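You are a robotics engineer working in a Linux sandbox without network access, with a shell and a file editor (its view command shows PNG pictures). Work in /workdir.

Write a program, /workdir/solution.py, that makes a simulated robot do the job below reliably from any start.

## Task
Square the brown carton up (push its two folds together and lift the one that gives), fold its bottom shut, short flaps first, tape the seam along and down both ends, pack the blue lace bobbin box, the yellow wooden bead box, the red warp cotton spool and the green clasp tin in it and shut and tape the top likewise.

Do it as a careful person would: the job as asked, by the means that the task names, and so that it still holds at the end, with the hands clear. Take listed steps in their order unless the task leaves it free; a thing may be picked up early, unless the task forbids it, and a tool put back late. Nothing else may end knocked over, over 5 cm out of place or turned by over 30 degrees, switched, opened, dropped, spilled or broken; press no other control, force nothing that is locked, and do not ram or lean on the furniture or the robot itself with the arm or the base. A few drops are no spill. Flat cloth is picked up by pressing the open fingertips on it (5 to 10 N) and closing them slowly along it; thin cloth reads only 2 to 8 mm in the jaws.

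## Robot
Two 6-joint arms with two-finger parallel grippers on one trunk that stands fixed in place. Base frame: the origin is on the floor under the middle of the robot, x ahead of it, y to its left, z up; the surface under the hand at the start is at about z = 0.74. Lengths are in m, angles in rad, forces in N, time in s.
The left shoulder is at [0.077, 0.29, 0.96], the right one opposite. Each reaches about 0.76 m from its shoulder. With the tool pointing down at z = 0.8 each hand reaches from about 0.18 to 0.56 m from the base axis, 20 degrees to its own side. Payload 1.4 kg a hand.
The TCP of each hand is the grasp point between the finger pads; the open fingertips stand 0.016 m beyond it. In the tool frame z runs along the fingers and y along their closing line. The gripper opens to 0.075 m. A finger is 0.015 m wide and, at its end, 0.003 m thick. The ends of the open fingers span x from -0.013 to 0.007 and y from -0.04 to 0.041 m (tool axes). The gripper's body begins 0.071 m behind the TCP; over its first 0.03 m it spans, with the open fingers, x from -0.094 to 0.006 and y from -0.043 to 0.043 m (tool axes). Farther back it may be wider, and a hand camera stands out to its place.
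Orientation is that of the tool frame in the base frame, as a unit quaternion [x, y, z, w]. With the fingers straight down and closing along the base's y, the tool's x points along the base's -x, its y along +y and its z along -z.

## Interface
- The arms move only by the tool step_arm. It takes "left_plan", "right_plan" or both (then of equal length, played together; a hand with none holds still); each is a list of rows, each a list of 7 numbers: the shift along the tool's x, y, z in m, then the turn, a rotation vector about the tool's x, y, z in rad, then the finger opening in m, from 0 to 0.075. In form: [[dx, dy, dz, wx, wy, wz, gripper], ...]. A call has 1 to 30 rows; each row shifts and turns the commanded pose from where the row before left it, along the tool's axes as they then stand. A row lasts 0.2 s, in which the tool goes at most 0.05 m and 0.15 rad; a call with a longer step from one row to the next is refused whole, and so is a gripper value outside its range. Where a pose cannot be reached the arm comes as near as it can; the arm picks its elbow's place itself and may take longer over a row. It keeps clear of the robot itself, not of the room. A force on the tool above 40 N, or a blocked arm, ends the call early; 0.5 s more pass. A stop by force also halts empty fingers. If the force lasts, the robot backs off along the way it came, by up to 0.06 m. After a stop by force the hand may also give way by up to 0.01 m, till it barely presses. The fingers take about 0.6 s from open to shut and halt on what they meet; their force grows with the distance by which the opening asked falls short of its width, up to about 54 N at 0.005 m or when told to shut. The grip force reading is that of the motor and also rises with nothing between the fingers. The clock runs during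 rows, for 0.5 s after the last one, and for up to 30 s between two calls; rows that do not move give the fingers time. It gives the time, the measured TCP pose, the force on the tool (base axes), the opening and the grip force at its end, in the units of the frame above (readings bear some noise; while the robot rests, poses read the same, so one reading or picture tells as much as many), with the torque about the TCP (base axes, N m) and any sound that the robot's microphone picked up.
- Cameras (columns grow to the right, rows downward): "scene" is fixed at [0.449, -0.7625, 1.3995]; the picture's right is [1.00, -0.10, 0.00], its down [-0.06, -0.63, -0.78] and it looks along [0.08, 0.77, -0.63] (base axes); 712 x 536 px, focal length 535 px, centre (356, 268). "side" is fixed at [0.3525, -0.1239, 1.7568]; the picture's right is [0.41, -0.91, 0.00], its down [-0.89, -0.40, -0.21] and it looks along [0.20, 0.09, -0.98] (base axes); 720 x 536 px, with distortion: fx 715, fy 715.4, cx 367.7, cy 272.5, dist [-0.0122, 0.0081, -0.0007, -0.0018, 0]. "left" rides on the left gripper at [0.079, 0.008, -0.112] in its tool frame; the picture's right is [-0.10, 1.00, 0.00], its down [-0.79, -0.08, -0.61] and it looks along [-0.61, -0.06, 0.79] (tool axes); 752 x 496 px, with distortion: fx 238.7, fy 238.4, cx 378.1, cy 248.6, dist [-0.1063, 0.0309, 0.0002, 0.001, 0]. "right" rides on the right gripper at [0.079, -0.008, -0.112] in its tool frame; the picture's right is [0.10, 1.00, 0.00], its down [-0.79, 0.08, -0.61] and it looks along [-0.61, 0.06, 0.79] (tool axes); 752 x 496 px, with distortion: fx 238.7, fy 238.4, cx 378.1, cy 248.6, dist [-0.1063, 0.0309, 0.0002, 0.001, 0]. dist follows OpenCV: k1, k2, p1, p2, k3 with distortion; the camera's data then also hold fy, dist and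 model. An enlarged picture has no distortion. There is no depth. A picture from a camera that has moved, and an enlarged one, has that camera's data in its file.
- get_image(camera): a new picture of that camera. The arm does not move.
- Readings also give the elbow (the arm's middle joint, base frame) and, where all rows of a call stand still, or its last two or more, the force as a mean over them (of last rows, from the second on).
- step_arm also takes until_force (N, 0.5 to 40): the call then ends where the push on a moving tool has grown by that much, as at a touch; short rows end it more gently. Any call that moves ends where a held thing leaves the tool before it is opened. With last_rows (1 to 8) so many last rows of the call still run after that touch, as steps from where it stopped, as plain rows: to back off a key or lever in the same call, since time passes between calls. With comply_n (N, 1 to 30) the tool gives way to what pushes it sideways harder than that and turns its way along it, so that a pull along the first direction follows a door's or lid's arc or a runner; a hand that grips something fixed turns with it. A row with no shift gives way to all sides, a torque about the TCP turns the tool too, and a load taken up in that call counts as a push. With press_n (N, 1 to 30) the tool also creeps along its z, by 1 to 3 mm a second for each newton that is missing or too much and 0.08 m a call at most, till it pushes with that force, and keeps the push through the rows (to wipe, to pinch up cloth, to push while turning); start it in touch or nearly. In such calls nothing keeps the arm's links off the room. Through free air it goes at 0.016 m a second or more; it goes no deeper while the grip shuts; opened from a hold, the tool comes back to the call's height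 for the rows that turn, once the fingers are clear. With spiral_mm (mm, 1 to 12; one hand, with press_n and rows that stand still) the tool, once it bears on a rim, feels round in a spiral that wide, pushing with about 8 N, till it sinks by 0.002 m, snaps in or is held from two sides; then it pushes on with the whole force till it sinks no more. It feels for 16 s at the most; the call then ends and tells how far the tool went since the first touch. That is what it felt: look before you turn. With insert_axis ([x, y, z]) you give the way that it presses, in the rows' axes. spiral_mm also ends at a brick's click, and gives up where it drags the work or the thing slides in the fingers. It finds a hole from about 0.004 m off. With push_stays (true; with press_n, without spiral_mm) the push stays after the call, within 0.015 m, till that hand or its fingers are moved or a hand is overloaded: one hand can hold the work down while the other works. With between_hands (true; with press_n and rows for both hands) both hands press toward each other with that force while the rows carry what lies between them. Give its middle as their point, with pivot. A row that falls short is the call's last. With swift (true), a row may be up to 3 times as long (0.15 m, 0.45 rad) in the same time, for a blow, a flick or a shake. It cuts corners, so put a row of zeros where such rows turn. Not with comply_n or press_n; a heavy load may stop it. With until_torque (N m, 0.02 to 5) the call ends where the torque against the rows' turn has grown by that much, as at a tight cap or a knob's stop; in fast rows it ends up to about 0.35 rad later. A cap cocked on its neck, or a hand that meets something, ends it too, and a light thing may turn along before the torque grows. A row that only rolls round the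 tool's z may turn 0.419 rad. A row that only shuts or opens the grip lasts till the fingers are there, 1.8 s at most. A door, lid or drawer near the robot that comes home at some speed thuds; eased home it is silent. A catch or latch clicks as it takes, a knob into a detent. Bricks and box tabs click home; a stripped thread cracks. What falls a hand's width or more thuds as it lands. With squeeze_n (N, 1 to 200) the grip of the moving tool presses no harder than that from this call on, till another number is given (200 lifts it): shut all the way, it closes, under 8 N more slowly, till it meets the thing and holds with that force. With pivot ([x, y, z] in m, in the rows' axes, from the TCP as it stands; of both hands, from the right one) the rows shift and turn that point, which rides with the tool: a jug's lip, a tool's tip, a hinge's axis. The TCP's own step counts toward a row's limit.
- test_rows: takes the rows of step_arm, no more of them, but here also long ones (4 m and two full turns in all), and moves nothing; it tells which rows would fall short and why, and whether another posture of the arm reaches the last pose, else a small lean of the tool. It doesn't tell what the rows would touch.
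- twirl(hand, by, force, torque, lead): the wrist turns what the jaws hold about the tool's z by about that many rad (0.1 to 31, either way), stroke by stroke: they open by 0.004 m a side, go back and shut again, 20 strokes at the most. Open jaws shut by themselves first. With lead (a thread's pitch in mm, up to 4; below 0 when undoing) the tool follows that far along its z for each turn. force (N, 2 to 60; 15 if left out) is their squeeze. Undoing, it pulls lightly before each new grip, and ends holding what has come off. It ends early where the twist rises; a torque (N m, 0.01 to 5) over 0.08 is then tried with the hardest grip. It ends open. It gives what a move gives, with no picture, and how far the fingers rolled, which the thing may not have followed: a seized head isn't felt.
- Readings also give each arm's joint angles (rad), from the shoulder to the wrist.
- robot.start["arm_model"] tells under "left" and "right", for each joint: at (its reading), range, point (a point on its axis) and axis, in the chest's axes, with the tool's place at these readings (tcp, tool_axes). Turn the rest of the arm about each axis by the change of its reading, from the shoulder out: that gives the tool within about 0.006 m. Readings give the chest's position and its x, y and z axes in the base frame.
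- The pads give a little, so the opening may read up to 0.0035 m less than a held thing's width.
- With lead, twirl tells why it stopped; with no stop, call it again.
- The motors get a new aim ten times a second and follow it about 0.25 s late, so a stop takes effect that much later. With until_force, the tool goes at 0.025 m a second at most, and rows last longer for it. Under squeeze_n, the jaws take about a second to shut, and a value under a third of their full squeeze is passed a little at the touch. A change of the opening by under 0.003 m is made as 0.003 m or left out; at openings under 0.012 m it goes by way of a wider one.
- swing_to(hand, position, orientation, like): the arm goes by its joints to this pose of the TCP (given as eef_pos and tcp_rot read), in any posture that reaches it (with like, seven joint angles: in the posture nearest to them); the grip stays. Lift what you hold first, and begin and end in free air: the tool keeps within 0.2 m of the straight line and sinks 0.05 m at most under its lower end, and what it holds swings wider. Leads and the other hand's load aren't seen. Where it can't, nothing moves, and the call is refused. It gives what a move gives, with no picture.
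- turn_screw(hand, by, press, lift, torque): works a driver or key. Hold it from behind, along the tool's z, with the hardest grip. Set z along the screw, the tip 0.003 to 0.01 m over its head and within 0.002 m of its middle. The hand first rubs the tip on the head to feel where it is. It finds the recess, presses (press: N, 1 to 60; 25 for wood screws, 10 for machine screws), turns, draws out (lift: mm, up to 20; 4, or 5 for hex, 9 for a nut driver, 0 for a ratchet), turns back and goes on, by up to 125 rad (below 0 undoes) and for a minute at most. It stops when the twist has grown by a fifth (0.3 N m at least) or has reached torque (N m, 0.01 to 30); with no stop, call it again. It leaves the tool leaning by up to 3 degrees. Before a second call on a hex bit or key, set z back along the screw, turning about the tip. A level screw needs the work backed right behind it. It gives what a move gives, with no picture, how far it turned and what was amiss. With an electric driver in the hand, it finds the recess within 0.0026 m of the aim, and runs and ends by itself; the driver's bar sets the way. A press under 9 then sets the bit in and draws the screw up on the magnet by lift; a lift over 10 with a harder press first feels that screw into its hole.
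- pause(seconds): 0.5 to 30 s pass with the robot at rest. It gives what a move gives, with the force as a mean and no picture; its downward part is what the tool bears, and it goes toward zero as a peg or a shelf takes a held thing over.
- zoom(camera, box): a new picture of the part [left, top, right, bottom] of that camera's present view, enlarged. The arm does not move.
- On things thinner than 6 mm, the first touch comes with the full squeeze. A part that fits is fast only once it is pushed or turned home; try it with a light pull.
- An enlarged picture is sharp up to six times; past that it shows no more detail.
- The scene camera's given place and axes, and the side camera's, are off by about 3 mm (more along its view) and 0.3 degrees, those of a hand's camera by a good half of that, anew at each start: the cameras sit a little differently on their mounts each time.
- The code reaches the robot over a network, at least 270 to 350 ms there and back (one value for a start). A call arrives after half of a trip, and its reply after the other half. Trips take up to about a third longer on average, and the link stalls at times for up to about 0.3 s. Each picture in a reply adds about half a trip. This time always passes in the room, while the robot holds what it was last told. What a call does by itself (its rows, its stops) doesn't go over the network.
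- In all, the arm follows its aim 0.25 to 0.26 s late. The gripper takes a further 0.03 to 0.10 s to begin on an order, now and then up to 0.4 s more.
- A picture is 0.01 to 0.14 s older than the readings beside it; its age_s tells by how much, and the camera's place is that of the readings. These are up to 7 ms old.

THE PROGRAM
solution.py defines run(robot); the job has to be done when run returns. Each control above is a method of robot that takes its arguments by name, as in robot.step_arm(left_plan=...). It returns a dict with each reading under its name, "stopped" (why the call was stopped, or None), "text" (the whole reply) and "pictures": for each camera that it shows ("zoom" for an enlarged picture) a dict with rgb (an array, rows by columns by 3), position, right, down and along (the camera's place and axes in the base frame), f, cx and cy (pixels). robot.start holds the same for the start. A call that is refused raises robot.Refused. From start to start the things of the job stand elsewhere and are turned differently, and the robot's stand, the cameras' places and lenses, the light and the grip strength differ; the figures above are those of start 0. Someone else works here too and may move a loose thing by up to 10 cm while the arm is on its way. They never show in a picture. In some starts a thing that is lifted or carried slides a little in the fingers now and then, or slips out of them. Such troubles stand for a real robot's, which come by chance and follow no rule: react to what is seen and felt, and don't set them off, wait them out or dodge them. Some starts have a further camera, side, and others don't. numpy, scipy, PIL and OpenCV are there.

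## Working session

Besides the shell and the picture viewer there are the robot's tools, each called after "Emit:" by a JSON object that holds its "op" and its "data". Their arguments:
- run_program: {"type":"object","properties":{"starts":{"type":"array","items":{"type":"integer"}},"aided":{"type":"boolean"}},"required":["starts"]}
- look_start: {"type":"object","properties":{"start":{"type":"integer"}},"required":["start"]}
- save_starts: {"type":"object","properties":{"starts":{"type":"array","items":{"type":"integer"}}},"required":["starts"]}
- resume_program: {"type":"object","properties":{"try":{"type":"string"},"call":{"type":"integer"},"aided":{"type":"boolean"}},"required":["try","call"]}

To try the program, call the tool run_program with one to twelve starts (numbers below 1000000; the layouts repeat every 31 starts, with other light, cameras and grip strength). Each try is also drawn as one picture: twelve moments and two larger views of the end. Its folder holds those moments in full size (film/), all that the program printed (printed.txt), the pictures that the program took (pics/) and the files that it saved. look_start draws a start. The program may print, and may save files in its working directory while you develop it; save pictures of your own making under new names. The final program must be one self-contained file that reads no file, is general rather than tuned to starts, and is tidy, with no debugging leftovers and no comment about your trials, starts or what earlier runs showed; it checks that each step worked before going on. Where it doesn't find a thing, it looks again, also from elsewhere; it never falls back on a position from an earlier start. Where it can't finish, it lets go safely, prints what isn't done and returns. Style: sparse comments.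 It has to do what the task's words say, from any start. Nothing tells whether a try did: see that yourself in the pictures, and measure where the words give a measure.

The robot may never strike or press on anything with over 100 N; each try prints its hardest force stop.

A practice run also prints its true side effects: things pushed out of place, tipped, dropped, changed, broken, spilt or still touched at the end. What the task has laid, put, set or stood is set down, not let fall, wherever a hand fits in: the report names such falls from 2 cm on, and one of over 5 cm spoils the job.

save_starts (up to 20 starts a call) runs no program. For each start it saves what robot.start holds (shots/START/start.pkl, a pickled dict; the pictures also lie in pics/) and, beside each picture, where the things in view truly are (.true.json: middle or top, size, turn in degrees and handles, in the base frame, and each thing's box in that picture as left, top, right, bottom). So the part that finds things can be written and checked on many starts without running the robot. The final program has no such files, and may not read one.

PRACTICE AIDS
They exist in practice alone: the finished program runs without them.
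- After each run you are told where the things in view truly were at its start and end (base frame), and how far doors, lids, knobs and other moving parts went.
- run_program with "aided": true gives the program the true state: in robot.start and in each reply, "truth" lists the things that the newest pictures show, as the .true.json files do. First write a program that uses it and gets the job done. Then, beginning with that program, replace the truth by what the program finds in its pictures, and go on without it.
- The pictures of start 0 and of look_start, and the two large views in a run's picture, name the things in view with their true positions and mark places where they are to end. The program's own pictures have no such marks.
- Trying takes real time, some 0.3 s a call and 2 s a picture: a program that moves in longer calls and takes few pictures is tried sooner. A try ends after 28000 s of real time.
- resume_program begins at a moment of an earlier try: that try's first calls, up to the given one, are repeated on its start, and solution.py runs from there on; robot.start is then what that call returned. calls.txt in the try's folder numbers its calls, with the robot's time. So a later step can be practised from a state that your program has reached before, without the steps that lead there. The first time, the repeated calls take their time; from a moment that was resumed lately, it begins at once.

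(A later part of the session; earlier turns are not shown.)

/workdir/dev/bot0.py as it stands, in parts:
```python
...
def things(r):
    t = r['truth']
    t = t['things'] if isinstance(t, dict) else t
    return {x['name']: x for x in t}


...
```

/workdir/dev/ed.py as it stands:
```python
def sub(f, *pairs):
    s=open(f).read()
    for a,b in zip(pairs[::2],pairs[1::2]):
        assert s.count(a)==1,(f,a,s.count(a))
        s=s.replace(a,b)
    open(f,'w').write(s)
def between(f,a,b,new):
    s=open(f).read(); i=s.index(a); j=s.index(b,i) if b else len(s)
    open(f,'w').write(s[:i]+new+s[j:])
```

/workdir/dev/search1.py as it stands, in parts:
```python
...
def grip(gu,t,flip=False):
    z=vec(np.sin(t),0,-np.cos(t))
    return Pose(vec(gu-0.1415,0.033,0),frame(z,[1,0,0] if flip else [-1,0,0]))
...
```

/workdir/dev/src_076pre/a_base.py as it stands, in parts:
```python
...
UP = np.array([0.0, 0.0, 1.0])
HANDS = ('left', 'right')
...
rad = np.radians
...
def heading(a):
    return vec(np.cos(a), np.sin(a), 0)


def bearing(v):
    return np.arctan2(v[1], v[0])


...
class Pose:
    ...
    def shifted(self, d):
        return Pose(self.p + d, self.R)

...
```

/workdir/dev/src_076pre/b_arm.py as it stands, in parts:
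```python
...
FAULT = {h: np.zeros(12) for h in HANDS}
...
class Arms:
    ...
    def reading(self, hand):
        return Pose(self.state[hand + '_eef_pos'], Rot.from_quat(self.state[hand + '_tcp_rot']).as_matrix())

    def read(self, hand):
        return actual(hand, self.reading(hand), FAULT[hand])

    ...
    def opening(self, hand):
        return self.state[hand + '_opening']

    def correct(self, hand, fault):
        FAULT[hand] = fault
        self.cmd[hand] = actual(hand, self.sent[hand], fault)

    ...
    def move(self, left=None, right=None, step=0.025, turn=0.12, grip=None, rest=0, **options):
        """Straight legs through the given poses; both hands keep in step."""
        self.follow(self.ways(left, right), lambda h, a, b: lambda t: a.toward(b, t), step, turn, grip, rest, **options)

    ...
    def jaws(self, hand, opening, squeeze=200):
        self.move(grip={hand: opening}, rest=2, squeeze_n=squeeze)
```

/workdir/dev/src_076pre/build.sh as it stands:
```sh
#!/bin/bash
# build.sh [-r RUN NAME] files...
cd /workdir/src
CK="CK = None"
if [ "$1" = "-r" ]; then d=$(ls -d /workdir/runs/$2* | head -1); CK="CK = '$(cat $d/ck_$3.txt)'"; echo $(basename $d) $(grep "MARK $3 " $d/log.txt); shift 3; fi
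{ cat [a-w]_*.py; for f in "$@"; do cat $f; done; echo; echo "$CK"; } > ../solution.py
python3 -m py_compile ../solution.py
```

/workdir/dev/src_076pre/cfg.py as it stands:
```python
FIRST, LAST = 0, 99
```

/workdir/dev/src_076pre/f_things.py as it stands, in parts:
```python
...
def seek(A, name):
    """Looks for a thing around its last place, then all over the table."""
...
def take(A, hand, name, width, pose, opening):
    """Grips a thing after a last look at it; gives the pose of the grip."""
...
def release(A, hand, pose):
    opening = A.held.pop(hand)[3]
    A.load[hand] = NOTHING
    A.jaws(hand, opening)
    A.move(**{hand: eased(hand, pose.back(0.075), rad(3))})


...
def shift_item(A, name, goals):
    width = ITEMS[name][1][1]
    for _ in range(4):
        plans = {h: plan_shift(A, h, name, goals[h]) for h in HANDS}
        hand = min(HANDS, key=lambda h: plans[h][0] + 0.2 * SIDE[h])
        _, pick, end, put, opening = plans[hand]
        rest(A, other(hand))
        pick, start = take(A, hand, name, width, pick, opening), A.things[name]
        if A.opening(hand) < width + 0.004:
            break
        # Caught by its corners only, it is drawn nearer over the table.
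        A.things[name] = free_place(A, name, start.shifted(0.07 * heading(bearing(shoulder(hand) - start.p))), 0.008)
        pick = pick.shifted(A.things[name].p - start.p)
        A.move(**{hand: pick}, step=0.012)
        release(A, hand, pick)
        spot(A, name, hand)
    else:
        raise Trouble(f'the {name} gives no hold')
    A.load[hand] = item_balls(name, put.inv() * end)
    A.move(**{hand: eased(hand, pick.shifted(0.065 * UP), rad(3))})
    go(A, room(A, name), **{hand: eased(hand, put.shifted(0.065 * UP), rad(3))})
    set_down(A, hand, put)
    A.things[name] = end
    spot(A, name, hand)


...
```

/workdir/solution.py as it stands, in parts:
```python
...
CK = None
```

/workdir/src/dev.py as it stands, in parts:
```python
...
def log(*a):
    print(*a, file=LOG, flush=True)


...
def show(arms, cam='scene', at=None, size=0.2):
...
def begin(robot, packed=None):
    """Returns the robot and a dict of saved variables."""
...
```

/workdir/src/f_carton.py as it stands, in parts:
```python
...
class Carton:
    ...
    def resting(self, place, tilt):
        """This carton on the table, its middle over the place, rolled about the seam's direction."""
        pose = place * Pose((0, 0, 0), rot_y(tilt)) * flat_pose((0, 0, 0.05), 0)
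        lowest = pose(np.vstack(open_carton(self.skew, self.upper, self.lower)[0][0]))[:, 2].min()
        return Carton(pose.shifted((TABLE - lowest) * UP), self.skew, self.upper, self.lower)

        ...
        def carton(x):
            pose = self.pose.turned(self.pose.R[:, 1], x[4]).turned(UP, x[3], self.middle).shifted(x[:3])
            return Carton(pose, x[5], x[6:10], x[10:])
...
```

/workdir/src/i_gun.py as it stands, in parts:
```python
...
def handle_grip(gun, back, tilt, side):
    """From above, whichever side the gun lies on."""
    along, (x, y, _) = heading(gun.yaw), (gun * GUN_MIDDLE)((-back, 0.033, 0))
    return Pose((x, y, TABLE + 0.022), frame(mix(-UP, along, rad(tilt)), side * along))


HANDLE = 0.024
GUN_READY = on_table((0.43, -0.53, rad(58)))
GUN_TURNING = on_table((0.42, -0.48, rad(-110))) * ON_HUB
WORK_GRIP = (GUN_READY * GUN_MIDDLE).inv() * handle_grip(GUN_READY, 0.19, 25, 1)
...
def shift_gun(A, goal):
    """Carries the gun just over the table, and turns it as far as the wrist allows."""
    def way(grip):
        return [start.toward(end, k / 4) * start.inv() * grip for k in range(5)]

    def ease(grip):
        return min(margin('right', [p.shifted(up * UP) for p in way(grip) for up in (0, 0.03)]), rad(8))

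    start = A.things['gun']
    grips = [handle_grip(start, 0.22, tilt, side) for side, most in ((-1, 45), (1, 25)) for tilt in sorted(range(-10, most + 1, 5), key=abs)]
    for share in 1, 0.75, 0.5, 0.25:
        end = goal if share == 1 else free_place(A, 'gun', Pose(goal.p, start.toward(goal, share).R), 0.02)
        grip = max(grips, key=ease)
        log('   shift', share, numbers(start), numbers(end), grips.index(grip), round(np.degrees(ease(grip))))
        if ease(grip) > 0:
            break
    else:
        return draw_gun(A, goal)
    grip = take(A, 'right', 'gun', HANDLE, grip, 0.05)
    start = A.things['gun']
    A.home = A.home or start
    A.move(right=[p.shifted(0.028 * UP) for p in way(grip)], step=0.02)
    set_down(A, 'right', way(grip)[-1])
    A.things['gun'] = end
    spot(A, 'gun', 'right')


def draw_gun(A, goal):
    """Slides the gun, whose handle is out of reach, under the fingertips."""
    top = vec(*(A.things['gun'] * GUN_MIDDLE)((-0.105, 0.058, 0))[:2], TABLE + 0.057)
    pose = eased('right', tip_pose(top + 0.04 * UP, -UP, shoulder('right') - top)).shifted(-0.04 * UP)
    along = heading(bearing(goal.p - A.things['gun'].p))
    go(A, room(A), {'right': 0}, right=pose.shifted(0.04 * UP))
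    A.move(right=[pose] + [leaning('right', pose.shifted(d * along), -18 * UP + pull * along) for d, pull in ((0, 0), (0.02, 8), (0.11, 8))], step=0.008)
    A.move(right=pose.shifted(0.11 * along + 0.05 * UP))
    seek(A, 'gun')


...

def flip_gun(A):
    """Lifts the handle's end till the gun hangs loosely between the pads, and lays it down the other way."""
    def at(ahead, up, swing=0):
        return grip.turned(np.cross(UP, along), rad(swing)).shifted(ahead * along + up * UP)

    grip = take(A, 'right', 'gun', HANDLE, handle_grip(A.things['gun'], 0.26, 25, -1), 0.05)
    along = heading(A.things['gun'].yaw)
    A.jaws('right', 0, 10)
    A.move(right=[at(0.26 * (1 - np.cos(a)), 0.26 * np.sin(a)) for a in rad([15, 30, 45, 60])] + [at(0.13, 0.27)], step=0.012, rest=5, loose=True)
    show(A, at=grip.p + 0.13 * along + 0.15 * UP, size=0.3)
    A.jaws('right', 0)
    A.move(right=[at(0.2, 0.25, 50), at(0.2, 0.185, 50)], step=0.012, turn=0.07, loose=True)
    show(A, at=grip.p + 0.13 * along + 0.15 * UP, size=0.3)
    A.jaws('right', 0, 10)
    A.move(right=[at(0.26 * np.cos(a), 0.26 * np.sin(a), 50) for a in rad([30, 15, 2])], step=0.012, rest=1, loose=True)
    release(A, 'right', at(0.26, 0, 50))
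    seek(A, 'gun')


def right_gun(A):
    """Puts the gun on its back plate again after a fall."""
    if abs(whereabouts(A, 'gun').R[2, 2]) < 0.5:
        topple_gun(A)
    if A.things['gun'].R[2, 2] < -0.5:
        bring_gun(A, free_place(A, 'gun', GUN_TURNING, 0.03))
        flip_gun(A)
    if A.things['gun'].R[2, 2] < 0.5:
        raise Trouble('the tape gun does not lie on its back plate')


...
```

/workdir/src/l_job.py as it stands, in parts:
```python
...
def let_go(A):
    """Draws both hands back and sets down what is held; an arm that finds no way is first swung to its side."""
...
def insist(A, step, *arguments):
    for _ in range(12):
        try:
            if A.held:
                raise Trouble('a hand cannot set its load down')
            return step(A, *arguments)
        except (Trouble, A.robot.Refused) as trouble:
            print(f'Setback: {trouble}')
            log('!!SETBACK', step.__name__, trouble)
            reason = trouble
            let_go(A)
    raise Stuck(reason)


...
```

```bash
cd /workdir/src; cat > /tmp/e1.py <<'EOF'
exec(open('/workdir/dev/ed.py').read())
between('i_gun.py','def flip_gun','def right_gun','''def flip_gun(A):
    """Lifts the handle's end till the gun hangs loosely between the pads, and lays it down the other way."""
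    def at(ahead, up, lean):
        gun = A.things['gun']
        return handle_grip(gun, arm, -lean, 1).shifted(ahead * heading(gun.yaw) + up * UP)

    arm = 0.245
    take(A, 'right', 'gun', HANDLE, at(0, 0, 20), 0.05)
    A.jaws('right', 0, 10)
    A.move(right=[at(arm * (1 - np.cos(a)), arm * np.sin(a), 24) for a in rad([15, 30, 45, 60])] + [at(0.15, 0.255, 24)], step=0.012, rest=5, loose=True)
    show(A, at=at(0.12, 0.12, 0).p, size=0.3)
    A.jaws('right', 0)
    A.move(right=[at(0.18, 0.24, 70), at(0.18, 0.185, 70)], step=0.012, turn=0.07, loose=True)
    show(A, at=at(0.12, 0.12, 0).p, size=0.3)
    A.jaws('right', 0, 10)
    A.move(right=[at(0.212, 0.13, 50), at(0.237, 0.07, 35), at(arm, 0.008, 22)], step=0.012, rest=1, loose=True)
    release(A, 'right', at(arm, 0.008, 22))
    seek(A, 'gun')


''')
sub('i_gun.py',"(0.42, -0.48, rad(-110))","(0.46, -0.48, rad(157))")
EOF
python3 /tmp/e1.py
cat > x_gun.py <<'EOF'
def run(robot):
    A, S = begin(robot, CK)
    for h in HANDS:
        A.sent[h] = A.reading(h); A.astray.add(h); A.correct(h, FAULT[h]); A.grip[h] = A.opening(h)
    A.things.pop('gun')
    A.carton = A.carton.resting(A.taping, 0); A.carton.upper[:2] = np.pi / 2
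    let_go(A)
    for step in (inspect,), (ready_gun,), (put_back,):
        log('==== STEP', step[0].__name__, A.state['time'])
        insist(A, *step)
        show(A, at=A.things['gun'].p if 'gun' in A.things else A.carton.middle, size=0.3)
EOF
sed -i 's/for _ in range(12):/for _ in range(4):/' l_job.py; ./build.sh -r 075_start44 s4 dev.py x_gun.py cfg.py; sed -i 's/for _ in range(4):\n        try/XX/; s/    for _ in range(4):$/    for _ in range(12):/' l_job.py; grep -n "range(" l_job.py; sed -n 355,362p ../runs/075_start44/calls.txt | cut -c1-150
```

```text
075_start44 == MARK s4 call 159
33:    for _ in range(8):
117:    for _ in range(12):
355 647.4 s get_image
356 648.0 s get_image
357 649.8 s step_arm
358 652.9 s step_arm
359 660.4 s step_arm
360 662.6 s step_arm
361 664.3 s step_arm
362 665.3 s swing_to
```

Emit:
{"op": "resume_program", "data": {"try": "075_start44", "call": 359, "aided": true}}

```text
start 44: the program crashed; ended at 1127 s after 233 calls; force stops 0; side effects: none; picture: runs/076_start44/film.png
truly, at the start (base frame, m): brown carton middle [0.484, -0.016, 0.741], turned -96.0 degrees; blue lace bobbin box middle [0.739, 0.235, 0.754], turned -136.0 degrees; brown carton inside top [0.44, -0.012, 0.813], turned -96.0 degrees; yellow wooden bead box middle [0.546, 0.38, 0.758], turned 141.0 degrees; red warp cotton spool middle [0.361, 0.244, 0.761], turned 152.0 degrees; green clasp tin middle [0.569, 0.167, 0.757], turned -127.0 degrees; brown carton front bottom flap middle [0.399, -0.008, 0.741], turned to 0.0 degrees (shut 90.0, open 0.0); brown carton left bottom flap middle [0.406, 0.022, 0.747], turned to 0.0 degrees (shut 90.0, open 0.0); brown carton back bottom flap middle [0.385, -0.147, 0.75],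 turned to 0.0 degrees (shut 90.0, open 0.0); brown carton right bottom flap middle [0.386, -0.177, 0.744], turned to -0.0 degrees (shut 90.0, open 0.0); brown carton left wall middle [0.487, 0.014, 0.747], turned to 2.0 degrees (shut 90.0, open 0.0); brown carton back wall middle [0.47, -0.155, 0.75], turned to 178.0 degrees (shut 90.0, open 0.0); brown carton right wall middle [0.468, -0.185, 0.744], turned to 2.0 degrees (shut 90.0, open 0.0); brown carton left top flap middle [0.569, 0.006, 0.747], turned to 0.0 degrees (shut 90.0, open 0.0); brown carton front top flap middle [0.569, -0.024, 0.741], turned to 0.0 degrees (shut 90.0, open 0.0); brown carton back top flap middle [0.556, -0.164, 0.75], turned to 0.0 degrees (shut 90.0, open 0.0)
truly, at the end (base frame, m): brown carton middle [0.372, -0.204, 0.86], turned -45.0 degrees; blue lace bobbin box middle [0.739, 0.235, 0.754], turned -136.0 degrees; brown carton inside top [0.423, -0.153, 0.905], turned -45.0 degrees; yellow wooden bead box middle [0.546, 0.38, 0.758], turned 141.0 degrees; red warp cotton spool middle [0.361, 0.244, 0.761], turned 152.0 degrees; green clasp tin middle [0.569, 0.167, 0.757], turned -127.0 degrees; red tape gun middle [0.424, -0.465, 0.767], turned 164.0 degrees; brown carton front bottom flap middle [0.393, -0.183, 0.932], turned to 53.3 degrees (shut 90.0, open 0.0); brown carton right bottom flap middle [0.473, -0.201, 0.904], turned to 95.5 degrees (shut 90.0, open 0.0); brown carton right wall middle [0.497, -0.227, 0.86], turned to 87.2 degrees (shut 90.0, open 0.0); brown carton back bottom flap middle [0.458, -0.127, 0.932], turned to 53.4 degrees (shut 90.0, open 0.0); brown carton right top flap middle [0.497, -0.227, 0.778], turned to 0.0 degrees (shut 90.0,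 open 0.0); door lever middle [0.189, 0.622, 1.021], turned to -0.0 degrees (shut 0.0, open 40.0); brown carton front top flap middle [0.373, -0.203, 0.775], turned to 0.9 degrees (shut 90.0, open 0.0); brown carton left bottom flap middle [0.377, -0.109, 0.903], turned to 96.6 degrees (shut 90.0, open 0.0); brown carton back wall middle [0.478, -0.107, 0.86], turned to 92.8 degrees (shut 90.0, open 0.0)
truly, parts that move: brown carton front bottom flap turns from 90 (shut) to 0 (open) degrees: 0 at the start, 0 to 90.5 on the way, 53.3 at the end; brown carton left bottom flap turns from 90 (shut) to 0 (open) degrees: 0 at the start, 0 to 160.4 on the way, 96.6 at the end; brown carton back bottom flap turns from 90 (shut) to 0 (open) degrees: 0 at the start, -30.6 to 90.6 on the way, 53.4 at the end; brown carton right bottom flap turns from 90 (shut) to 0 (open) degrees: -0 at the start, -0 to 162 on the way, 95.5 at the end; brown carton left wall turns from 90 (shut) to 0 (open) degrees: 2 at the start, 2 to 135 on the way, 87.2 at the end; brown carton back wall turns from 90 (shut) to 0 (open) degrees: 178 at the start, 45 to 178 on the way, 92.8 at the end; brown carton right wall turns from 90 (shut) to 0 (open) degrees: 2 at the start, 2 to 135 on the way, 87.2 at the end; brown carton left top flap turns from 90 (shut) to 0 (open) degrees: 0 at the start, 0 to 0 on the way, 0 at the end
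Setback: the tape gun does not come to its place
Setback: the tape gun does not come to its place
Setback: the tape gun does not come to its place
Setback: the tape gun does not come to its place
Traceback (most recent call last):
  File "solution.py", line 2282, in run
    insist(A, *step)
    ~~~~~~^^^^^^^^^^
  File "solution.py", line 2066, in insist
    raise Stuck(reason)
<run_path>.Stuck: the tape gun does not come to its place
```

```bash
cd /workdir/runs/076_start44; grep -v "^#\|spots" log.txt | cut -c1-200 | head -60; grep "^#" log.txt | sed -n '14,30p' | cut -c1-150
```

```text
==== STEP inspect 667.6
   carton [ 0.428  -0.153   0.7862] [45. -0. -3. 89. 89. 90. 90. -2. -4. -4. -0.] 0.55
   carton [ 0.4281 -0.1531  0.7865] [45. -0. -3. 89. 89. 90. 90. -2. -4. -4. -0.] 0.54
   carton [ 0.4282 -0.1533  0.7857] [45. -0. -3. 89. 89. 90. 90. -3. -4. -6.  0.] 0.55
   TRUE  [ 0.425 -0.155  0.86 ] 45 bb=53 bt=0 bw=93 fb=53 ft=1 lb=97 lt=0 lw=87 rb=96 rt=0 rw=87
   PIC170 bb=53 bt=0 bw=93 fb=53 ft=1 lb=97 lt=0 lw=87 rb=96 rw=87 carton[0.372, -0.204, 0.86] -45.0 90
==== STEP ready_gun 670.2
   find gun [ 0.6613 -0.4503  2.6548] 1 0.34 61
   find gun [ 0.8708 -0.486  -0.177 ] 1 0.25 19
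   find gun [ 0.6924 -0.4937  3.0244] 1 0.16 25
   find gun [ 0.6615 -0.4539  2.9564] -1 0.46 76
   find gun [ 0.8662 -0.5323 -0.2154] -1 0.23 17
   find gun [ 0.4021  0.2126 -0.4806] -1 0.06 13
   find gun [ 0.6581 -0.4762  2.7231] 0 0.19 30
   find gun [ 0.5991 -0.4769 -2.6523] 0 0.11 23
   find gun [ 0.8715 -0.4676 -0.0602] 0 0.32 21
   shift 1 [ 0.6615 -0.4539  2.9564] [ 0.4763 -0.4805  2.7402] 3 -56
   shift 0.75 [ 0.6615 -0.4539  2.9564] [ 0.4763 -0.4805  2.7942] 3 -54
   shift 0.5 [ 0.6615 -0.4539  2.9564] [ 0.4763 -0.4805  2.8483] 3 -53
   shift 0.25 [ 0.6615 -0.4539  2.9564] [ 0.4763 -0.4805  2.9023] 3 -53
   find gun [ 0.5395 -0.4661  2.6646] 1 0.27 47
   find gun [ 0.744  -0.5025 -0.1581] 1 0.23 42
   find gun [ 0.5648 -0.5102  3.0062] 1 0.24 45
   find gun [ 0.54   -0.4706  2.9553] -1 0.49 81
   find gun [ 0.7042 -0.5319 -0.1199] -1 0.26 48
   find gun [ 0.4642 -0.4654 -2.7581] -1 0.1 14
   find gun [ 0.5111 -0.474   2.6192] 0 0.25 39
   find gun [ 0.4745 -0.5044 -2.8533] 0 0.13 17
   find gun [ 0.7455 -0.4869 -0.1003] 0 0.17 31
   shift 1 [ 0.54   -0.4706  2.9553] [ 0.4763 -0.4805  2.7402] 15 -32
   shift 0.75 [ 0.54   -0.4706  2.9553] [ 0.4763 -0.4805  2.7939] 15 -32
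   shift 0.5 [ 0.54   -0.4706  2.9553] [ 0.4763 -0.4805  2.8477] 15 -32
   shift 0.25 [ 0.54   -0.4706  2.9553] [ 0.4763 -0.4805  2.9015] 15 -32
   find gun [ 0.4303 -0.4857  2.6732] 1 0.31 50
   find gun [ 0.5978 -0.5119 -0.1306] 1 0.24 49
   find gun [ 0.4532 -0.5284  3.028 ] 1 0.28 48
   find gun [ 0.4306 -0.4897  2.9658] -1 0.56 84
   find gun [ 0.5965 -0.5488 -0.1018] -1 0.26 48
   find gun [ 0.3548 -0.4795 -2.8391] -1 0.11 14
   find gun [ 0.4017 -0.4974  2.652 ] 0 0.25 33
   find gun [ 0.3655 -0.5224 -2.869 ] 0 0.12 14
   find gun [ 0.6341 -0.5176 -0.2055] 0 0.16 29
   shift 1 [ 0.4306 -0.4897  2.9658] [ 0.4763 -0.4805  2.7402] 15 -6
   shift 0.75 [ 0.4306 -0.4897  2.9658] [ 0.4763 -0.4805  2.7966] 15 -7
   shift 0.5 [ 0.4306 -0.4897  2.9658] [ 0.4763 -0.4805  2.853 ] 15 -7
   shift 0.25 [ 0.4306 -0.4897  2.9658] [ 0.4763 -0.4805  2.9094] 15 -7
   find gun [ 0.5298 -0.467   2.6393] 1 0.31 58
   find gun [ 0.7348 -0.5077 -0.1902] 1 0.19 32
   find gun [ 0.5556 -0.509   2.9614] 1 0.2 38
   find gun [ 0.5308 -0.4709  2.9349] -1 0.5 84
   find gun [ 0.7131 -0.5423 -0.1742] -1 0.22 32
   find gun [0.4008 0.2798 1.0663] -1 0.1 20
   find gun [ 0.5152 -0.4877  2.7009] 0 0.23 36
   find gun [ 0.4215 -0.442   0.4699] 0 0.25 44
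   find gun [ 0.7382 -0.4917 -0.1175] 0 0.18 26
   shift 1 [ 0.5308 -0.4709  2.9349] [ 0.4763 -0.4805  2.7402] 15 -28
   shift 0.75 [ 0.5308 -0.4709  2.9349] [ 0.4763 -0.4805  2.7888] 15 -28
   shift 0.5 [ 0.5308 -0.4709  2.9349] [ 0.4763 -0.4805  2.8375] 15 -28
   shift 0.25 [ 0.5308 -0.4709  2.9349] [ 0.4763 -0.4805  2.8862] 15 -28
   find gun [ 0.4244 -0.4839  2.6646] 1 0.33 52
#187 t710 r [381 -472 813] e[22 -2 9|-0 -6 -0] F[6 0 22] o0.0 
#188 t712 r [392 -472 862] e[-2 1 -1|-0 0 -0] F[-2 1 -1] o0.0 
#189 t714 r [401 -422 1047] e[-2 0 0|-0 0 0] F[0 0 -1] o0.0 
#194 t720 r [396 -475 854] e[1 1 1|-0 -0 0] F[-3 3 -1] o0.0 
#195 t726 r [498 -447 814] e[-37 5 16|1 8 1] F[-10 -0 18] o0.0 
#196 t728 r [500 -452 861] e[-1 1 -2|0 0 -0] F[0 -0 -2] o0.0 
#197 t731 r [300 -423 1046] e[-1 0 -1|0 0 -0] F[1 0 2] o0.0 
#202 t738 r [493 -456 854] e[-1 -1 1|0 -0 -0] F[-3 0 0] o0.0 
#203 t744 r [375 -473 813] e[21 1 8|-0 -5 -1] F[6 0 24] o0.0 
#204 t745 r [386 -474 860] e[0 1 -3|0 0 -0] F[3 -1 -1] o0.0 
#205 t747 r [395 -423 1047] e[2 -2 -0|0 -0 0] F[3 -3 2] o0.0 
#210 t754 r [389 -475 855] e[0 -1 2|-0 -0 0] F[-4 2 -0] o0.0 
#211 t760 r [498 -451 814] e[-31 4 15|1 6 0] F[-8 -0 20] o0.0 
#212 t762 r [497 -455 860] e[1 1 -3|0 -0 -0] F[-0 1 -2] o0.0 
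#213 t765 r [294 -423 1046] e[-1 -2 -1|0 0 -0] F[1 -2 2] o0.0 
#218 t772 r [495 -457 853] e[-1 -1 0|0 -1 0] F[-7 3 -0] o0.0 
#219 t778 r [375 -472 813] e[19 -1 8|0 -5 -1] F[8 1 24] o0.0 
```

View /workdir/runs/076_start44/film.png

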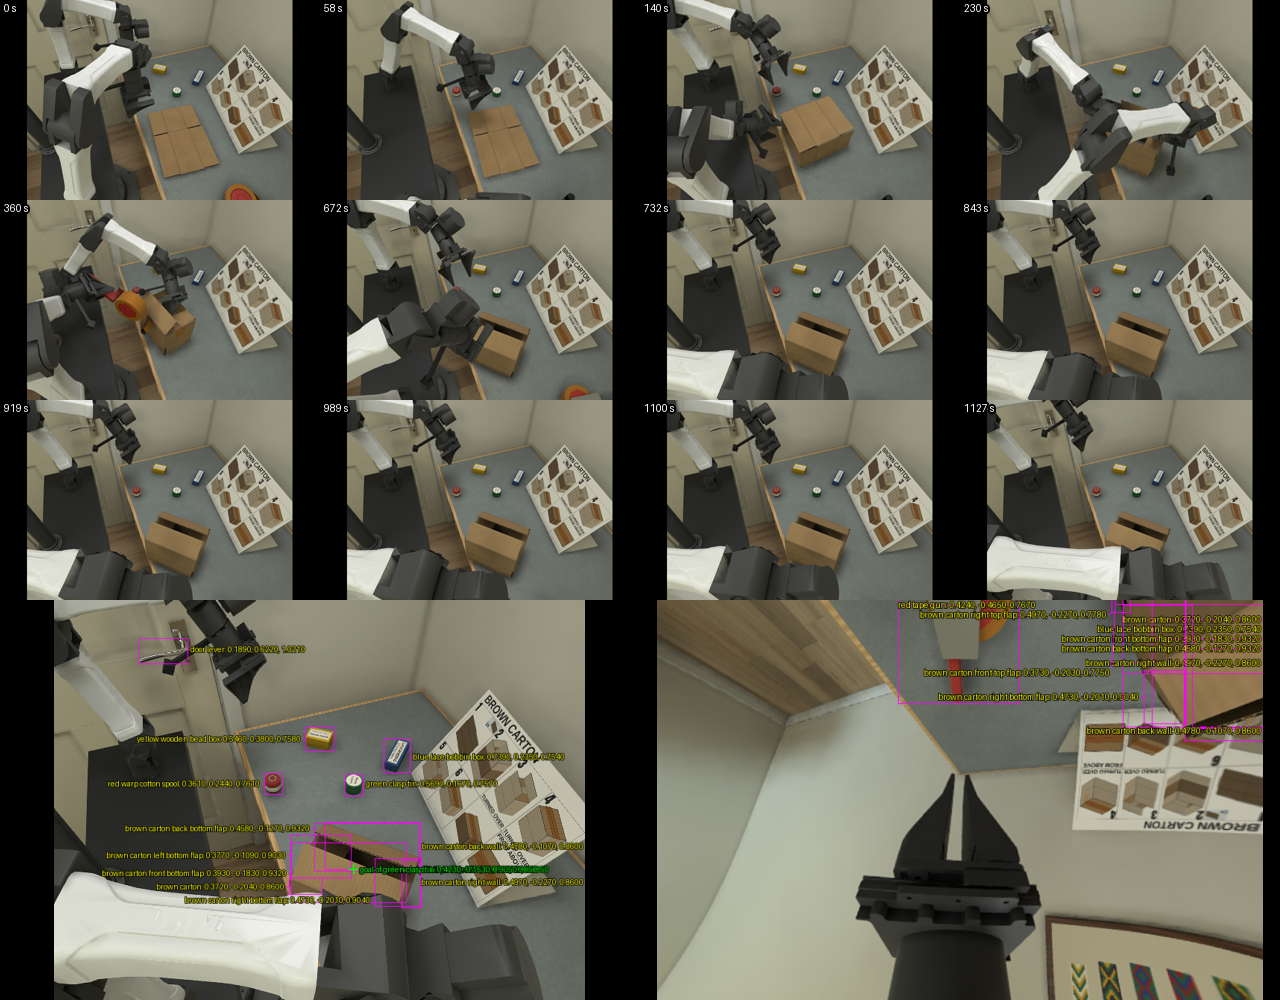

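```bash
cd /workdir/src; cat > /tmp/e1.py <<'EOF'
exec(open('/workdir/dev/ed.py').read())
sub('i_gun.py',"""for side, most in ((-1, 45), (1, 25)) for tilt in sorted(range(-10, most + 1, 5), key=abs)]""",
"""for side, tilts in ((-1, range(-10, 50, 5)), (1, range(-25, 30, 5))) for tilt in sorted(tilts, key=abs)]""",
"""    along = heading(bearing(goal.p - A.things['gun'].p))
""","""    way = goal.p - A.things['gun'].p
    along, length = heading(bearing(way)), min(np.linalg.norm(way), 0.12)
""","""((0, 0), (0.02, 8), (0.11, 8))""","""((0, 0), (length / 5, 6), (length, 6))""","pose.shifted(0.11 * along + 0.05 * UP)","pose.shifted(length * along + 0.05 * UP)")
sub('i_gun.py',"(0.46, -0.48, rad(157))","(0.455, -0.48, rad(150))")
EOF
python3 /tmp/e1.py
sed -i 's/for _ in range(12):/for _ in range(2): #/' l_job.py; ./build.sh -r 075_start44 s4 dev.py x_gun.py cfg.py; sed -i 's/for _ in range(2): #/for _ in range(12):/' l_job.py
```

```text
075_start44 == MARK s4 call 159
```

Emit:
{"op": "resume_program", "data": {"try": "075_start44", "call": 359, "aided": true}}

```text
start 44: the program crashed; ended at 913 s after 132 calls; force stops 1, the hardest at 40 N; side effects: none; picture: runs/077_start44/film.png
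truly, at the start (base frame, m): brown carton middle [0.484, -0.016, 0.741], turned -96.0 degrees; blue lace bobbin box middle [0.739, 0.235, 0.754], turned -136.0 degrees; brown carton inside top [0.44, -0.012, 0.813], turned -96.0 degrees; yellow wooden bead box middle [0.546, 0.38, 0.758], turned 141.0 degrees; red warp cotton spool middle [0.361, 0.244, 0.761], turned 152.0 degrees; green clasp tin middle [0.569, 0.167, 0.757], turned -127.0 degrees; brown carton front bottom flap middle [0.399, -0.008, 0.741], turned to 0.0 degrees (shut 90.0, open 0.0); brown carton left bottom flap middle [0.406, 0.022, 0.747], turned to 0.0 degrees (shut 90.0, open 0.0); brown carton back bottom flap middle [0.385, -0.147, 0.75], turned to 0.0 degrees (shut 90.0, open 0.0); brown carton right bottom flap middle [0.386, -0.177, 0.744], turned to -0.0 degrees (shut 90.0, open 0.0); brown carton left wall middle [0.487, 0.014, 0.747], turned to 2.0 degrees (shut 90.0, open 0.0); brown carton back wall middle [0.47, -0.155, 0.75], turned to 178.0 degrees (shut 90.0, open 0.0); brown carton right wall middle [0.468, -0.185, 0.744], turned to 2.0 degrees (shut 90.0, open 0.0); brown carton left top flap middle [0.569, 0.006, 0.747], turned to 0.0 degrees (shut 90.0, open 0.0); brown carton front top flap middle [0.569, -0.024, 0.741], turned to 0.0 degrees (shut 90.0, open 0.0); brown carton back top flap middle [0.556, -0.164, 0.75], turned to 0.0 degrees (shut 90.0, open 0.0)
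truly, at the end (base frame, m): brown carton middle [0.339, -0.185, 0.86], turned -54.0 degrees; blue lace bobbin box middle [0.739, 0.235, 0.754], turned -136.0 degrees; brown carton inside top [0.397, -0.142, 0.905], turned -54.0 degrees; yellow wooden bead box middle [0.546, 0.38, 0.758], turned 141.0 degrees; red warp cotton spool middle [0.361, 0.244, 0.761], turned 152.0 degrees; green clasp tin middle [0.569, 0.167, 0.757], turned -127.0 degrees; brown carton right wall middle [0.459, -0.227, 0.86], turned to 87.3 degrees (shut 90.0, open 0.0); brown carton right bottom flap middle [0.439, -0.197, 0.904], turned to 95.0 degrees (shut 90.0, open 0.0); red tape gun middle [0.82, -0.415, 0.769], turned 119.0 degrees; brown carton back bottom flap middle [0.435, -0.122, 0.932], turned to 53.4 degrees (shut 90.0, open 0.0); brown carton right top flap middle [0.459, -0.227, 0.778], turned to 0.0 degrees (shut 90.0, open 0.0); door lever middle [0.189, 0.622, 1.021], turned to -0.0 degrees (shut 0.0, open 40.0); brown carton front bottom flap middle [0.362, -0.168, 0.932], turned to 53.3 degrees (shut 90.0, open 0.0); brown carton back wall middle [0.458, -0.105, 0.86], turned to 92.7 degrees (shut 90.0, open 0.0); brown carton left wall middle [0.338, -0.063, 0.86], turned to 87.3 degrees (shut 90.0, open 0.0); brown carton left bottom flap middle [0.358, -0.093, 0.903], turned to 96.4 degrees (shut 90.0, open 0.0)
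truly, parts that move: brown carton front bottom flap turns from 90 (shut) to 0 (open) degrees: 0 at the start, 0 to 90.5 on the way, 53.3 at the end; brown carton left bottom flap turns from 90 (shut) to 0 (open) degrees: 0 at the start, 0 to 96.6 on the way, 96.4 at the end; brown carton back bottom flap turns from 90 (shut) to 0 (open) degrees: 0 at the start, 0 to 90.5 on the way, 53.4 at the end; brown carton right bottom flap turns from 90 (shut) to 0 (open) degrees: -0 at the start, -0 to 96.2 on the way, 95 at the end; brown carton left wall turns from 90 (shut) to 0 (open) degrees: 2 at the start, 2 to 87.3 on the way, 87.3 at the end; brown carton back wall turns from 90 (shut) to 0 (open) degrees: 178 at the start, 92.7 to 178 on the way, 92.7 at the end; brown carton right wall turns from 90 (shut) to 0 (open) degrees: 2 at the start, 2 to 87.3 on the way, 87.3 at the end; brown carton left top flap turns from 90 (shut) to 0 (open) degrees: 0 at the start, 0 to 0 on the way, 0 at the end
Setback: an arm was stopped: stopped in row 22 (right hand): the force on the tool passed its limit at 40 N (the readings are from after the stop); the commanded pose is now the measured one
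Setback: the tape gun does not come to its place
Traceback (most recent call last):
  File "solution.py", line 2283, in run
    insist(A, *step)
    ~~~~~~^^^^^^^^^^
  File "solution.py", line 2067, in insist
    raise Stuck(reason)
<run_path>.Stuck: the tape gun does not come to its place
```

```bash
cd /workdir/runs/077_start44; grep -v "spots\|find gun .* 0\.[0-3]" log.txt | sed -n '22,125p' | cut -c1-190; ls pics | grep zoom
```

```text
#179 t692 r [605 -418 755] e[23 -0 18|-0 -6 0] F[8 0 2] o0.0 
#180 t695 r [641 -421 850] e[-4 -0 -5|-0 1 0] F[0 0 -2] o0.0 
#181 t696 l [351 291 970] e[0 2 -1|-0 -0 0] F[1 0 2] o74.6 
#182 t698 r [648 -395 988] e[-0 -0 -1|-0 0 0] F[-4 -0 -3] o0.0 
   find gun [ 0.798  -0.4193  1.9659] 1 0.79 164
   shift 1 [ 0.798  -0.4193  1.9659] [ 0.475  -0.515   1.0123] 3 -109
   shift 0.75 [ 0.798  -0.4193  1.9659] [ 0.475  -0.5     1.2507] 3 -109
   shift 0.5 [ 0.798  -0.4193  1.9659] [ 0.475  -0.47    1.4891] 3 -109
   shift 0.25 [ 0.798  -0.4193  1.9659] [ 0.49   -0.485   1.7275] 3 -109
#187 t704 r [762 -387 844] e[-1 0 -1|-0 0 -0] F[6 -1 -1] o0.0 
#188 t711 r [642 -413 755] e[26 -2 21|-1 -7 0] F[8 -0 1] o0.0 
#189 t713 r [608 -419 755] e[23 -1 18|-1 -6 1] F[7 1 2] o0.0 
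#190 t715 r [648 -422 852] e[-0 -1 -3|-0 1 -0] F[-1 0 -1] o0.0 
#191 t717 r [653 -396 987] e[2 -1 -2|-0 -0 0] F[-3 -0 -3] o0.0 
   find gun [ 0.8008 -0.4188  1.978 ] 1 0.79 161
   shift 1 [ 0.8008 -0.4188  1.978 ] [ 0.475  -0.515   1.0123] 3 -110
   shift 0.75 [ 0.8008 -0.4188  1.978 ] [ 0.475  -0.5     1.2537] 3 -110
   shift 0.5 [ 0.8008 -0.4188  1.978 ] [ 0.475  -0.47    1.4951] 3 -110
   shift 0.25 [ 0.8008 -0.4188  1.978 ] [ 0.49   -0.485   1.7365] 3 -110
#196 t723 r [766 -388 850] e[1 -2 6|-0 -0 0] F[4 -1 1] o0.0 
#197 t730 r [645 -412 754] e[27 -2 21|-1 -7 0] F[8 -1 1] o0.0 
#198 t731 r [612 -418 755] e[24 0 18|-1 -6 1] F[7 1 1] o0.0 
#199 t734 r [647 -422 850] e[-3 -1 -5|-0 1 -0] F[0 -0 -2] o0.0 
#200 t736 r [655 -395 986] e[1 -0 -2|-0 0 1] F[-1 -0 -2] o0.0 
   find gun [ 0.8013 -0.4185  1.9936] 1 0.8 166
   shift 1 [ 0.8013 -0.4185  1.9936] [ 0.475  -0.515   1.0123] 3 -110
   shift 0.75 [ 0.8013 -0.4185  1.9936] [ 0.475  -0.5     1.2576] 3 -110
   shift 0.5 [ 0.8013 -0.4185  1.9936] [ 0.475  -0.47    1.5029] 3 -110
   shift 0.25 [ 0.8013 -0.4185  1.9936] [ 0.49   -0.485   1.7483] 3 -110
#205 t741 r [765 -389 846] e[0 -2 2|-0 0 0] F[-11 1 2] o0.0 
#206 t748 r [645 -412 755] e[27 -2 21|-1 -7 0] F[9 -1 2] o0.0 
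#207 t750 r [613 -419 755] e[25 -1 18|-1 -6 0] F[7 0 1] o0.0 
#208 t752 r [649 -422 850] e[-1 -1 -5|-0 1 -0] F[0 0 -2] o0.0 
#209 t754 r [656 -396 988] e[2 -1 -1|-0 0 0] F[-7 1 -0] o0.0 
   find gun [ 0.8045 -0.4183  1.9965] 1 0.79 164
   shift 1 [ 0.8045 -0.4183  1.9965] [ 0.475  -0.515   1.0123] 3 -112
   shift 0.75 [ 0.8045 -0.4183  1.9965] [ 0.475  -0.5     1.2583] 3 -112
   shift 0.5 [ 0.8045 -0.4183  1.9965] [ 0.475  -0.47    1.5044] 3 -112
   shift 0.25 [ 0.8045 -0.4183  1.9965] [ 0.49   -0.485   1.7505] 3 -112
#214 t760 r [767 -385 844] e[-2 2 -0|-0 1 0] F[-10 0 2] o0.0 
#215 t766 r [650 -412 754] e[28 -2 21|-1 -7 1] F[7 -0 3] o0.0 
#216 t768 r [615 -419 755] e[24 -1 19|-1 -6 1] F[8 1 1] o0.0 
#217 t770 r [653 -421 852] e[-1 -1 -3|-0 1 -0] F[1 -0 -2] o0.0 
#218 t772 r [659 -395 987] e[1 0 -1|-0 0 1] F[-4 -0 -3] o0.0 
   find gun [ 0.8069 -0.4176  2.013 ] 1 0.78 160
   shift 1 [ 0.8069 -0.4176  2.013 ] [ 0.475  -0.515   1.0123] 3 -112
   shift 0.75 [ 0.8069 -0.4176  2.013 ] [ 0.475  -0.5     1.2625] 3 -112
   shift 0.5 [ 0.8069 -0.4176  2.013 ] [ 0.475  -0.47    1.5127] 3 -112
   shift 0.25 [ 0.8069 -0.4176  2.013 ] [ 0.49   -0.485   1.7628] 3 -112
#223 t778 r [769 -386 847] e[-2 -0 3|-0 0 0] F[4 -1 -1] o0.0 
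#224 t784 r [759 -397 807] e[135 13 74|-3 -22 1] F[-6 0 4] o0.0 ['stopped in row 22 (right hand): the force on the tool passed its limit at 40 N (the readings are from after th']
!!SETBACK ready_gun an arm was stopped: stopped in row 22 (right hand): the force on the tool passed its limit at 40 N (the readings are from after the stop); the commanded pose is now the m
#225 t785 l [351 291 970] e[0 0 0|-0 -0 -0] F[-1 0 -1] o74.6 
#226 t786 l [326 292 1043] e[-0 -0 -2|0 0 -0] F[-0 -0 -2] o74.6 
#228 t789 r [758 -398 807] e[-0 -1 0|-0 0 -0] F[-5 0 4] o7.9 
#229 t791 r [699 -390 842] e[-6 -0 -12|0 3 -0] F[6 -1 -1] o7.9 
   shift 1 [ 0.8069 -0.4176  2.013 ] [ 0.475  -0.515   1.0123] 3 -112
   shift 0.75 [ 0.8069 -0.4176  2.013 ] [ 0.475  -0.5     1.2625] 3 -112
   shift 0.5 [ 0.8069 -0.4176  2.013 ] [ 0.475  -0.47    1.5127] 3 -112
   shift 0.25 [ 0.8069 -0.4176  2.013 ] [ 0.49   -0.485   1.7628] 3 -112
#231 t794 r [771 -388 847] e[1 -2 3|-0 -0 -0] F[-4 -0 2] o0.0 
#232 t801 r [649 -412 755] e[26 -2 22|-1 -7 0] F[8 0 2] o0.0 
#233 t803 r [617 -418 754] e[24 -1 19|-0 -7 1] F[8 1 4] o0.0 
#234 t805 r [654 -421 850] e[-1 -1 -5|-0 1 -0] F[0 -0 -2] o0.0 
#235 t806 l [352 290 974] e[0 1 3|-0 0 -0] F[-0 0 2] o74.6 
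#236 t808 r [662 -395 989] e[2 -0 1|-0 0 0] F[-1 -1 -2] o0.0 
   find gun [ 0.8116 -0.4159  2.0427] 1 0.78 161
   shift 1 [ 0.8116 -0.4159  2.0427] [ 0.475  -0.515   1.0123] 3 -114
   shift 0.75 [ 0.8116 -0.4159  2.0427] [ 0.475  -0.5     1.2699] 3 -114
   shift 0.5 [ 0.8116 -0.4159  2.0427] [ 0.475  -0.47    1.5275] 3 -114
   shift 0.25 [ 0.8116 -0.4159  2.0427] [ 0.49   -0.485   1.7851] 3 -114
#241 t814 r [772 -388 844] e[-2 -3 1|-0 0 0] F[-10 1 2] o0.0 
#242 t821 r [655 -411 754] e[28 -2 22|-1 -7 1] F[8 -0 3] o0.0 
#243 t823 r [623 -417 754] e[26 -0 19|-0 -7 1] F[8 0 2] o0.0 
#244 t825 r [657 -421 851] e[-2 -1 -4|-0 1 0] F[1 1 -1] o0.0 
#245 t827 r [664 -395 985] e[-0 -1 -3|-0 0 0] F[7 -2 -0] o0.0 
   find gun [ 0.8125 -0.4161  2.0338] 1 0.77 160
   shift 1 [ 0.8125 -0.4161  2.0338] [ 0.475  -0.515   1.0123] 3 -115
   shift 0.75 [ 0.8125 -0.4161  2.0338] [ 0.475  -0.5     1.2677] 3 -115
   shift 0.5 [ 0.8125 -0.4161  2.0338] [ 0.475 -0.47   1.523] 3 -115
   shift 0.25 [ 0.8125 -0.4161  2.0338] [ 0.49   -0.485   1.7784] 3 -115
#250 t833 r [774 -386 846] e[-1 -1 2|-0 1 0] F[-8 1 1] o0.0 
#251 t840 r [646 -412 755] e[26 -1 21|-1 -7 1] F[8 -0 2] o0.0 
#252 t841 r [623 -417 755] e[25 0 19|-1 -6 1] F[7 -0 1] o0.0 
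#253 t843 r [659 -419 852] e[-1 -0 -3|-0 1 -0] F[-0 0 -2] o0.0 
#254 t845 r [668 -392 987] e[3 1 -1|-0 0 1] F[-4 1 -3] o0.0 
   find gun [ 0.815  -0.4153  2.0427] 1 0.77 154
   shift 1 [ 0.815  -0.4153  2.0427] [ 0.475  -0.515   1.0123] 3 -116
   shift 0.75 [ 0.815  -0.4153  2.0427] [ 0.475  -0.5     1.2699] 3 -116
   shift 0.5 [ 0.815  -0.4153  2.0427] [ 0.475  -0.47    1.5275] 3 -116
   shift 0.25 [ 0.815  -0.4153  2.0427] [ 0.49   -0.485   1.7851] 3 -116
#259 t851 r [775 -384 843] e[-2 0 -0|0 1 0] F[-10 1 2] o0.0 
#260 t858 r [650 -411 754] e[27 -1 21|-1 -7 1] F[9 -1 2] o0.0 
#261 t860 r [624 -417 755] e[24 -0 20|-0 -7 1] F[7 1 3] o0.0 
#262 t862 r [662 -419 852] e[-0 -0 -3|-0 1 0] F[-2 -0 -2] o0.0 
#263 t864 r [668 -392 989] e[0 1 1|-0 0 0] F[6 -2 1] o0.0 
   find gun [ 0.8172 -0.4149  2.0617] 1 0.78 154
   shift 1 [ 0.8172 -0.4149  2.0617] [ 0.475  -0.515   1.0123] 3 -117
   shift 0.75 [ 0.8172 -0.4149  2.0617] [ 0.475  -0.5     1.2747] 3 -117
   shift 0.5 [ 0.8172 -0.4149  2.0617] [ 0.475 -0.47   1.537] 3 -117
   shift 0.25 [ 0.8172 -0.4149  2.0617] [ 0.49   -0.485   1.7994] 3 -117
#268 t870 r [780 -385 846] e[2 0 3|-0 0 0] F[4 -0 -0] o0.0 
#269 t877 r [659 -410 755] e[27 -2 22|-1 -7 0] F[9 -0 2] o0.0 
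#270 t879 r [628 -417 755] e[27 -0 20|-0 -7 1] F[8 0 2] o0.0 
418_zoom.json
418_zoom.png
```

```bash
cd /workdir/runs/077_start44; grep -v "spots\|find gun .* 0\.[0-3]" log.txt | sed -n '1,22p' | cut -c1-190; head -12 ../076_start44/log.txt | cut -c1-150;  sed -n 409,416p ../075_start44/log.txt | cut -c1-150; ls pics | head -12
```

```text
#160 t661 l [361 -86 926] e[0 -1 0|0 0 -0] F[-5 6 16] o66.9 
#161 t662 l [324 -47 969] e[-8 12 -22|6 4 -1] F[1 -0 -1] o67.5 
#163 t665 r [564 -300 1068] e[4 1 6|-0 -2 0] F[1 0 -1] o29.7 ['heard: thud']
==== STEP inspect 666.2
#165 t669 l [356 56 1039] e[2 -1 -1|0 -0 1] F[1 -1 0] o74.6 
#165 t669 r [288 -226 1050] e[1 2 -1|0 -0 0] F[1 -0 2] o75.0 
   carton [ 0.4017 -0.1437  0.641 ] [37. -0. -3. 90. 89. 90. 90. -1. -4. -3. -1.] 0.49
   carton [ 0.4014 -0.1437  0.6401] [37. -0. -3. 90. 89. 90. 90. -1. -4. -3. -1.] 0.49
   carton [ 0.4014 -0.1437  0.6396] [37. -0. -3. 89. 88. 90. 90. -1. -4. -2. -1.] 0.49
   TRUE  [ 0.3985 -0.145   0.86  ] 36 bb=53 bt=1 bw=93 fb=53 ft=1 lb=96 lt=0 lw=87 rb=95 rt=0 rw=87
   PIC170 bb=53 bw=93 fb=53 ft=1 lb=96 lt=0 lw=87 rb=95 rt=0 rw=87 carton[0.339, -0.185, 0.86] -54.0 90
==== STEP ready_gun 668.6
#171 t674 r [350 -288 971] e[-1 1 0|0 0 0] F[-2 0 -1] o75.0 
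#172 t676 l [341 220 989] e[1 0 -1|-0 -0 -0] F[2 -1 1] o74.6 
   find gun [ 0.7949 -0.4181  1.9726] 1 0.76 110
   shift 1 [ 0.7949 -0.4181  1.9726] [ 0.475  -0.515   1.0123] 3 -107
   shift 0.75 [ 0.7949 -0.4181  1.9726] [ 0.475  -0.5     1.2524] 3 -107
   shift 0.5 [ 0.7949 -0.4181  1.9726] [ 0.475  -0.47    1.4924] 3 -107
   shift 0.25 [ 0.7949 -0.4181  1.9726] [ 0.49   -0.485   1.7325] 3 -107
#177 t684 r [759 -386 844] e[-1 0 -1|-0 0 0] F[-9 1 1] o0.0 
#178 t691 r [638 -412 755] e[26 -2 21|-1 -7 0] F[7 1 1] o0.0 
#179 t692 r [605 -418 755] e[23 -0 18|-0 -6 0] F[8 0 2] o0.0 
#160 t663 l [371 -101 943] e[6 -9 10|-2 -2 0] F[1 -2 3] o68.2 ["left hand out of reach, approached as far as the arm can: row 1 (row 1: the arm can't 
#161 t664 l [331 -58 987] e[-9 12 -17|2 1 -0] F[1 -1 -1] o68.2 
#163 t667 r [565 -302 1069] e[-0 -0 -0|-0 0 0] F[1 -0 -0] o7.9 
==== STEP inspect 667.6
#165 t670 l [355 57 1040] e[1 -1 0|0 -0 0] F[-4 2 -2] o75.0 
#165 t670 r [287 -226 1051] e[1 3 0|0 -0 0] F[2 0 1] o74.8 
   carton [ 0.428  -0.153   0.7862] [45. -0. -3. 89. 89. 90. 90. -2. -4. -4. -0.] 0.55
   carton [ 0.4281 -0.1531  0.7865] [45. -0. -3. 89. 89. 90. 90. -2. -4. -4. -0.] 0.54
   carton [ 0.4282 -0.1533  0.7857] [45. -0. -3. 89. 89. 90. 90. -3. -4. -6.  0.] 0.55
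   TRUE  [ 0.425 -0.155  0.86 ] 45 bb=53 bt=0 bw=93 fb=53 ft=1 lb=97 lt=0 lw=87 rb=96 rt=0 rw=87
   PIC170 bb=53 bt=0 bw=93 fb=53 ft=1 lb=97 lt=0 lw=87 rb=96 rw=87 carton[0.372, -0.204, 0.86] -45.0 90
==== STEP ready_gun 670.2
!!SETBACK seal the gun slipped from the fingers
#360 t663 l [372 -100 943] e[6 -9 10|-2 -2 0] F[2 -3 3] o68.2 ["left hand out of reach, approached as far as the arm can: row 1 (row 1: the arm can't 
#361 t664 l [331 -58 987] e[-9 12 -18|2 1 -0] F[2 -2 -0] o68.2 
#363 t667 r [565 -301 1069] e[-0 -0 -0|-0 0 0] F[1 -1 0] o7.9 
#365 t670 l [357 56 1040] e[1 -0 -0|0 -0 0] F[-3 1 -3] o75.0 
#365 t670 r [289 -226 1051] e[1 2 -0|0 -1 1] F[3 0 2] o74.8 
   carton [ 0.4284 -0.1532  0.786 ] [45. -0. -3. 89. 89. 90. 89. -3. -6. -7.  0.] 0.54
   carton [ 0.4285 -0.1533  0.7857] [45. -0. -3. 89. 89. 90. 89. -3. -6. -7.  0.] 0.55
414_left.json
414_left.png
415_right.json
415_right.png
416_scene.json
416_scene.png
417_side.json
417_side.png
418_zoom.json
418_zoom.png
421_left.json
421_left.png
```

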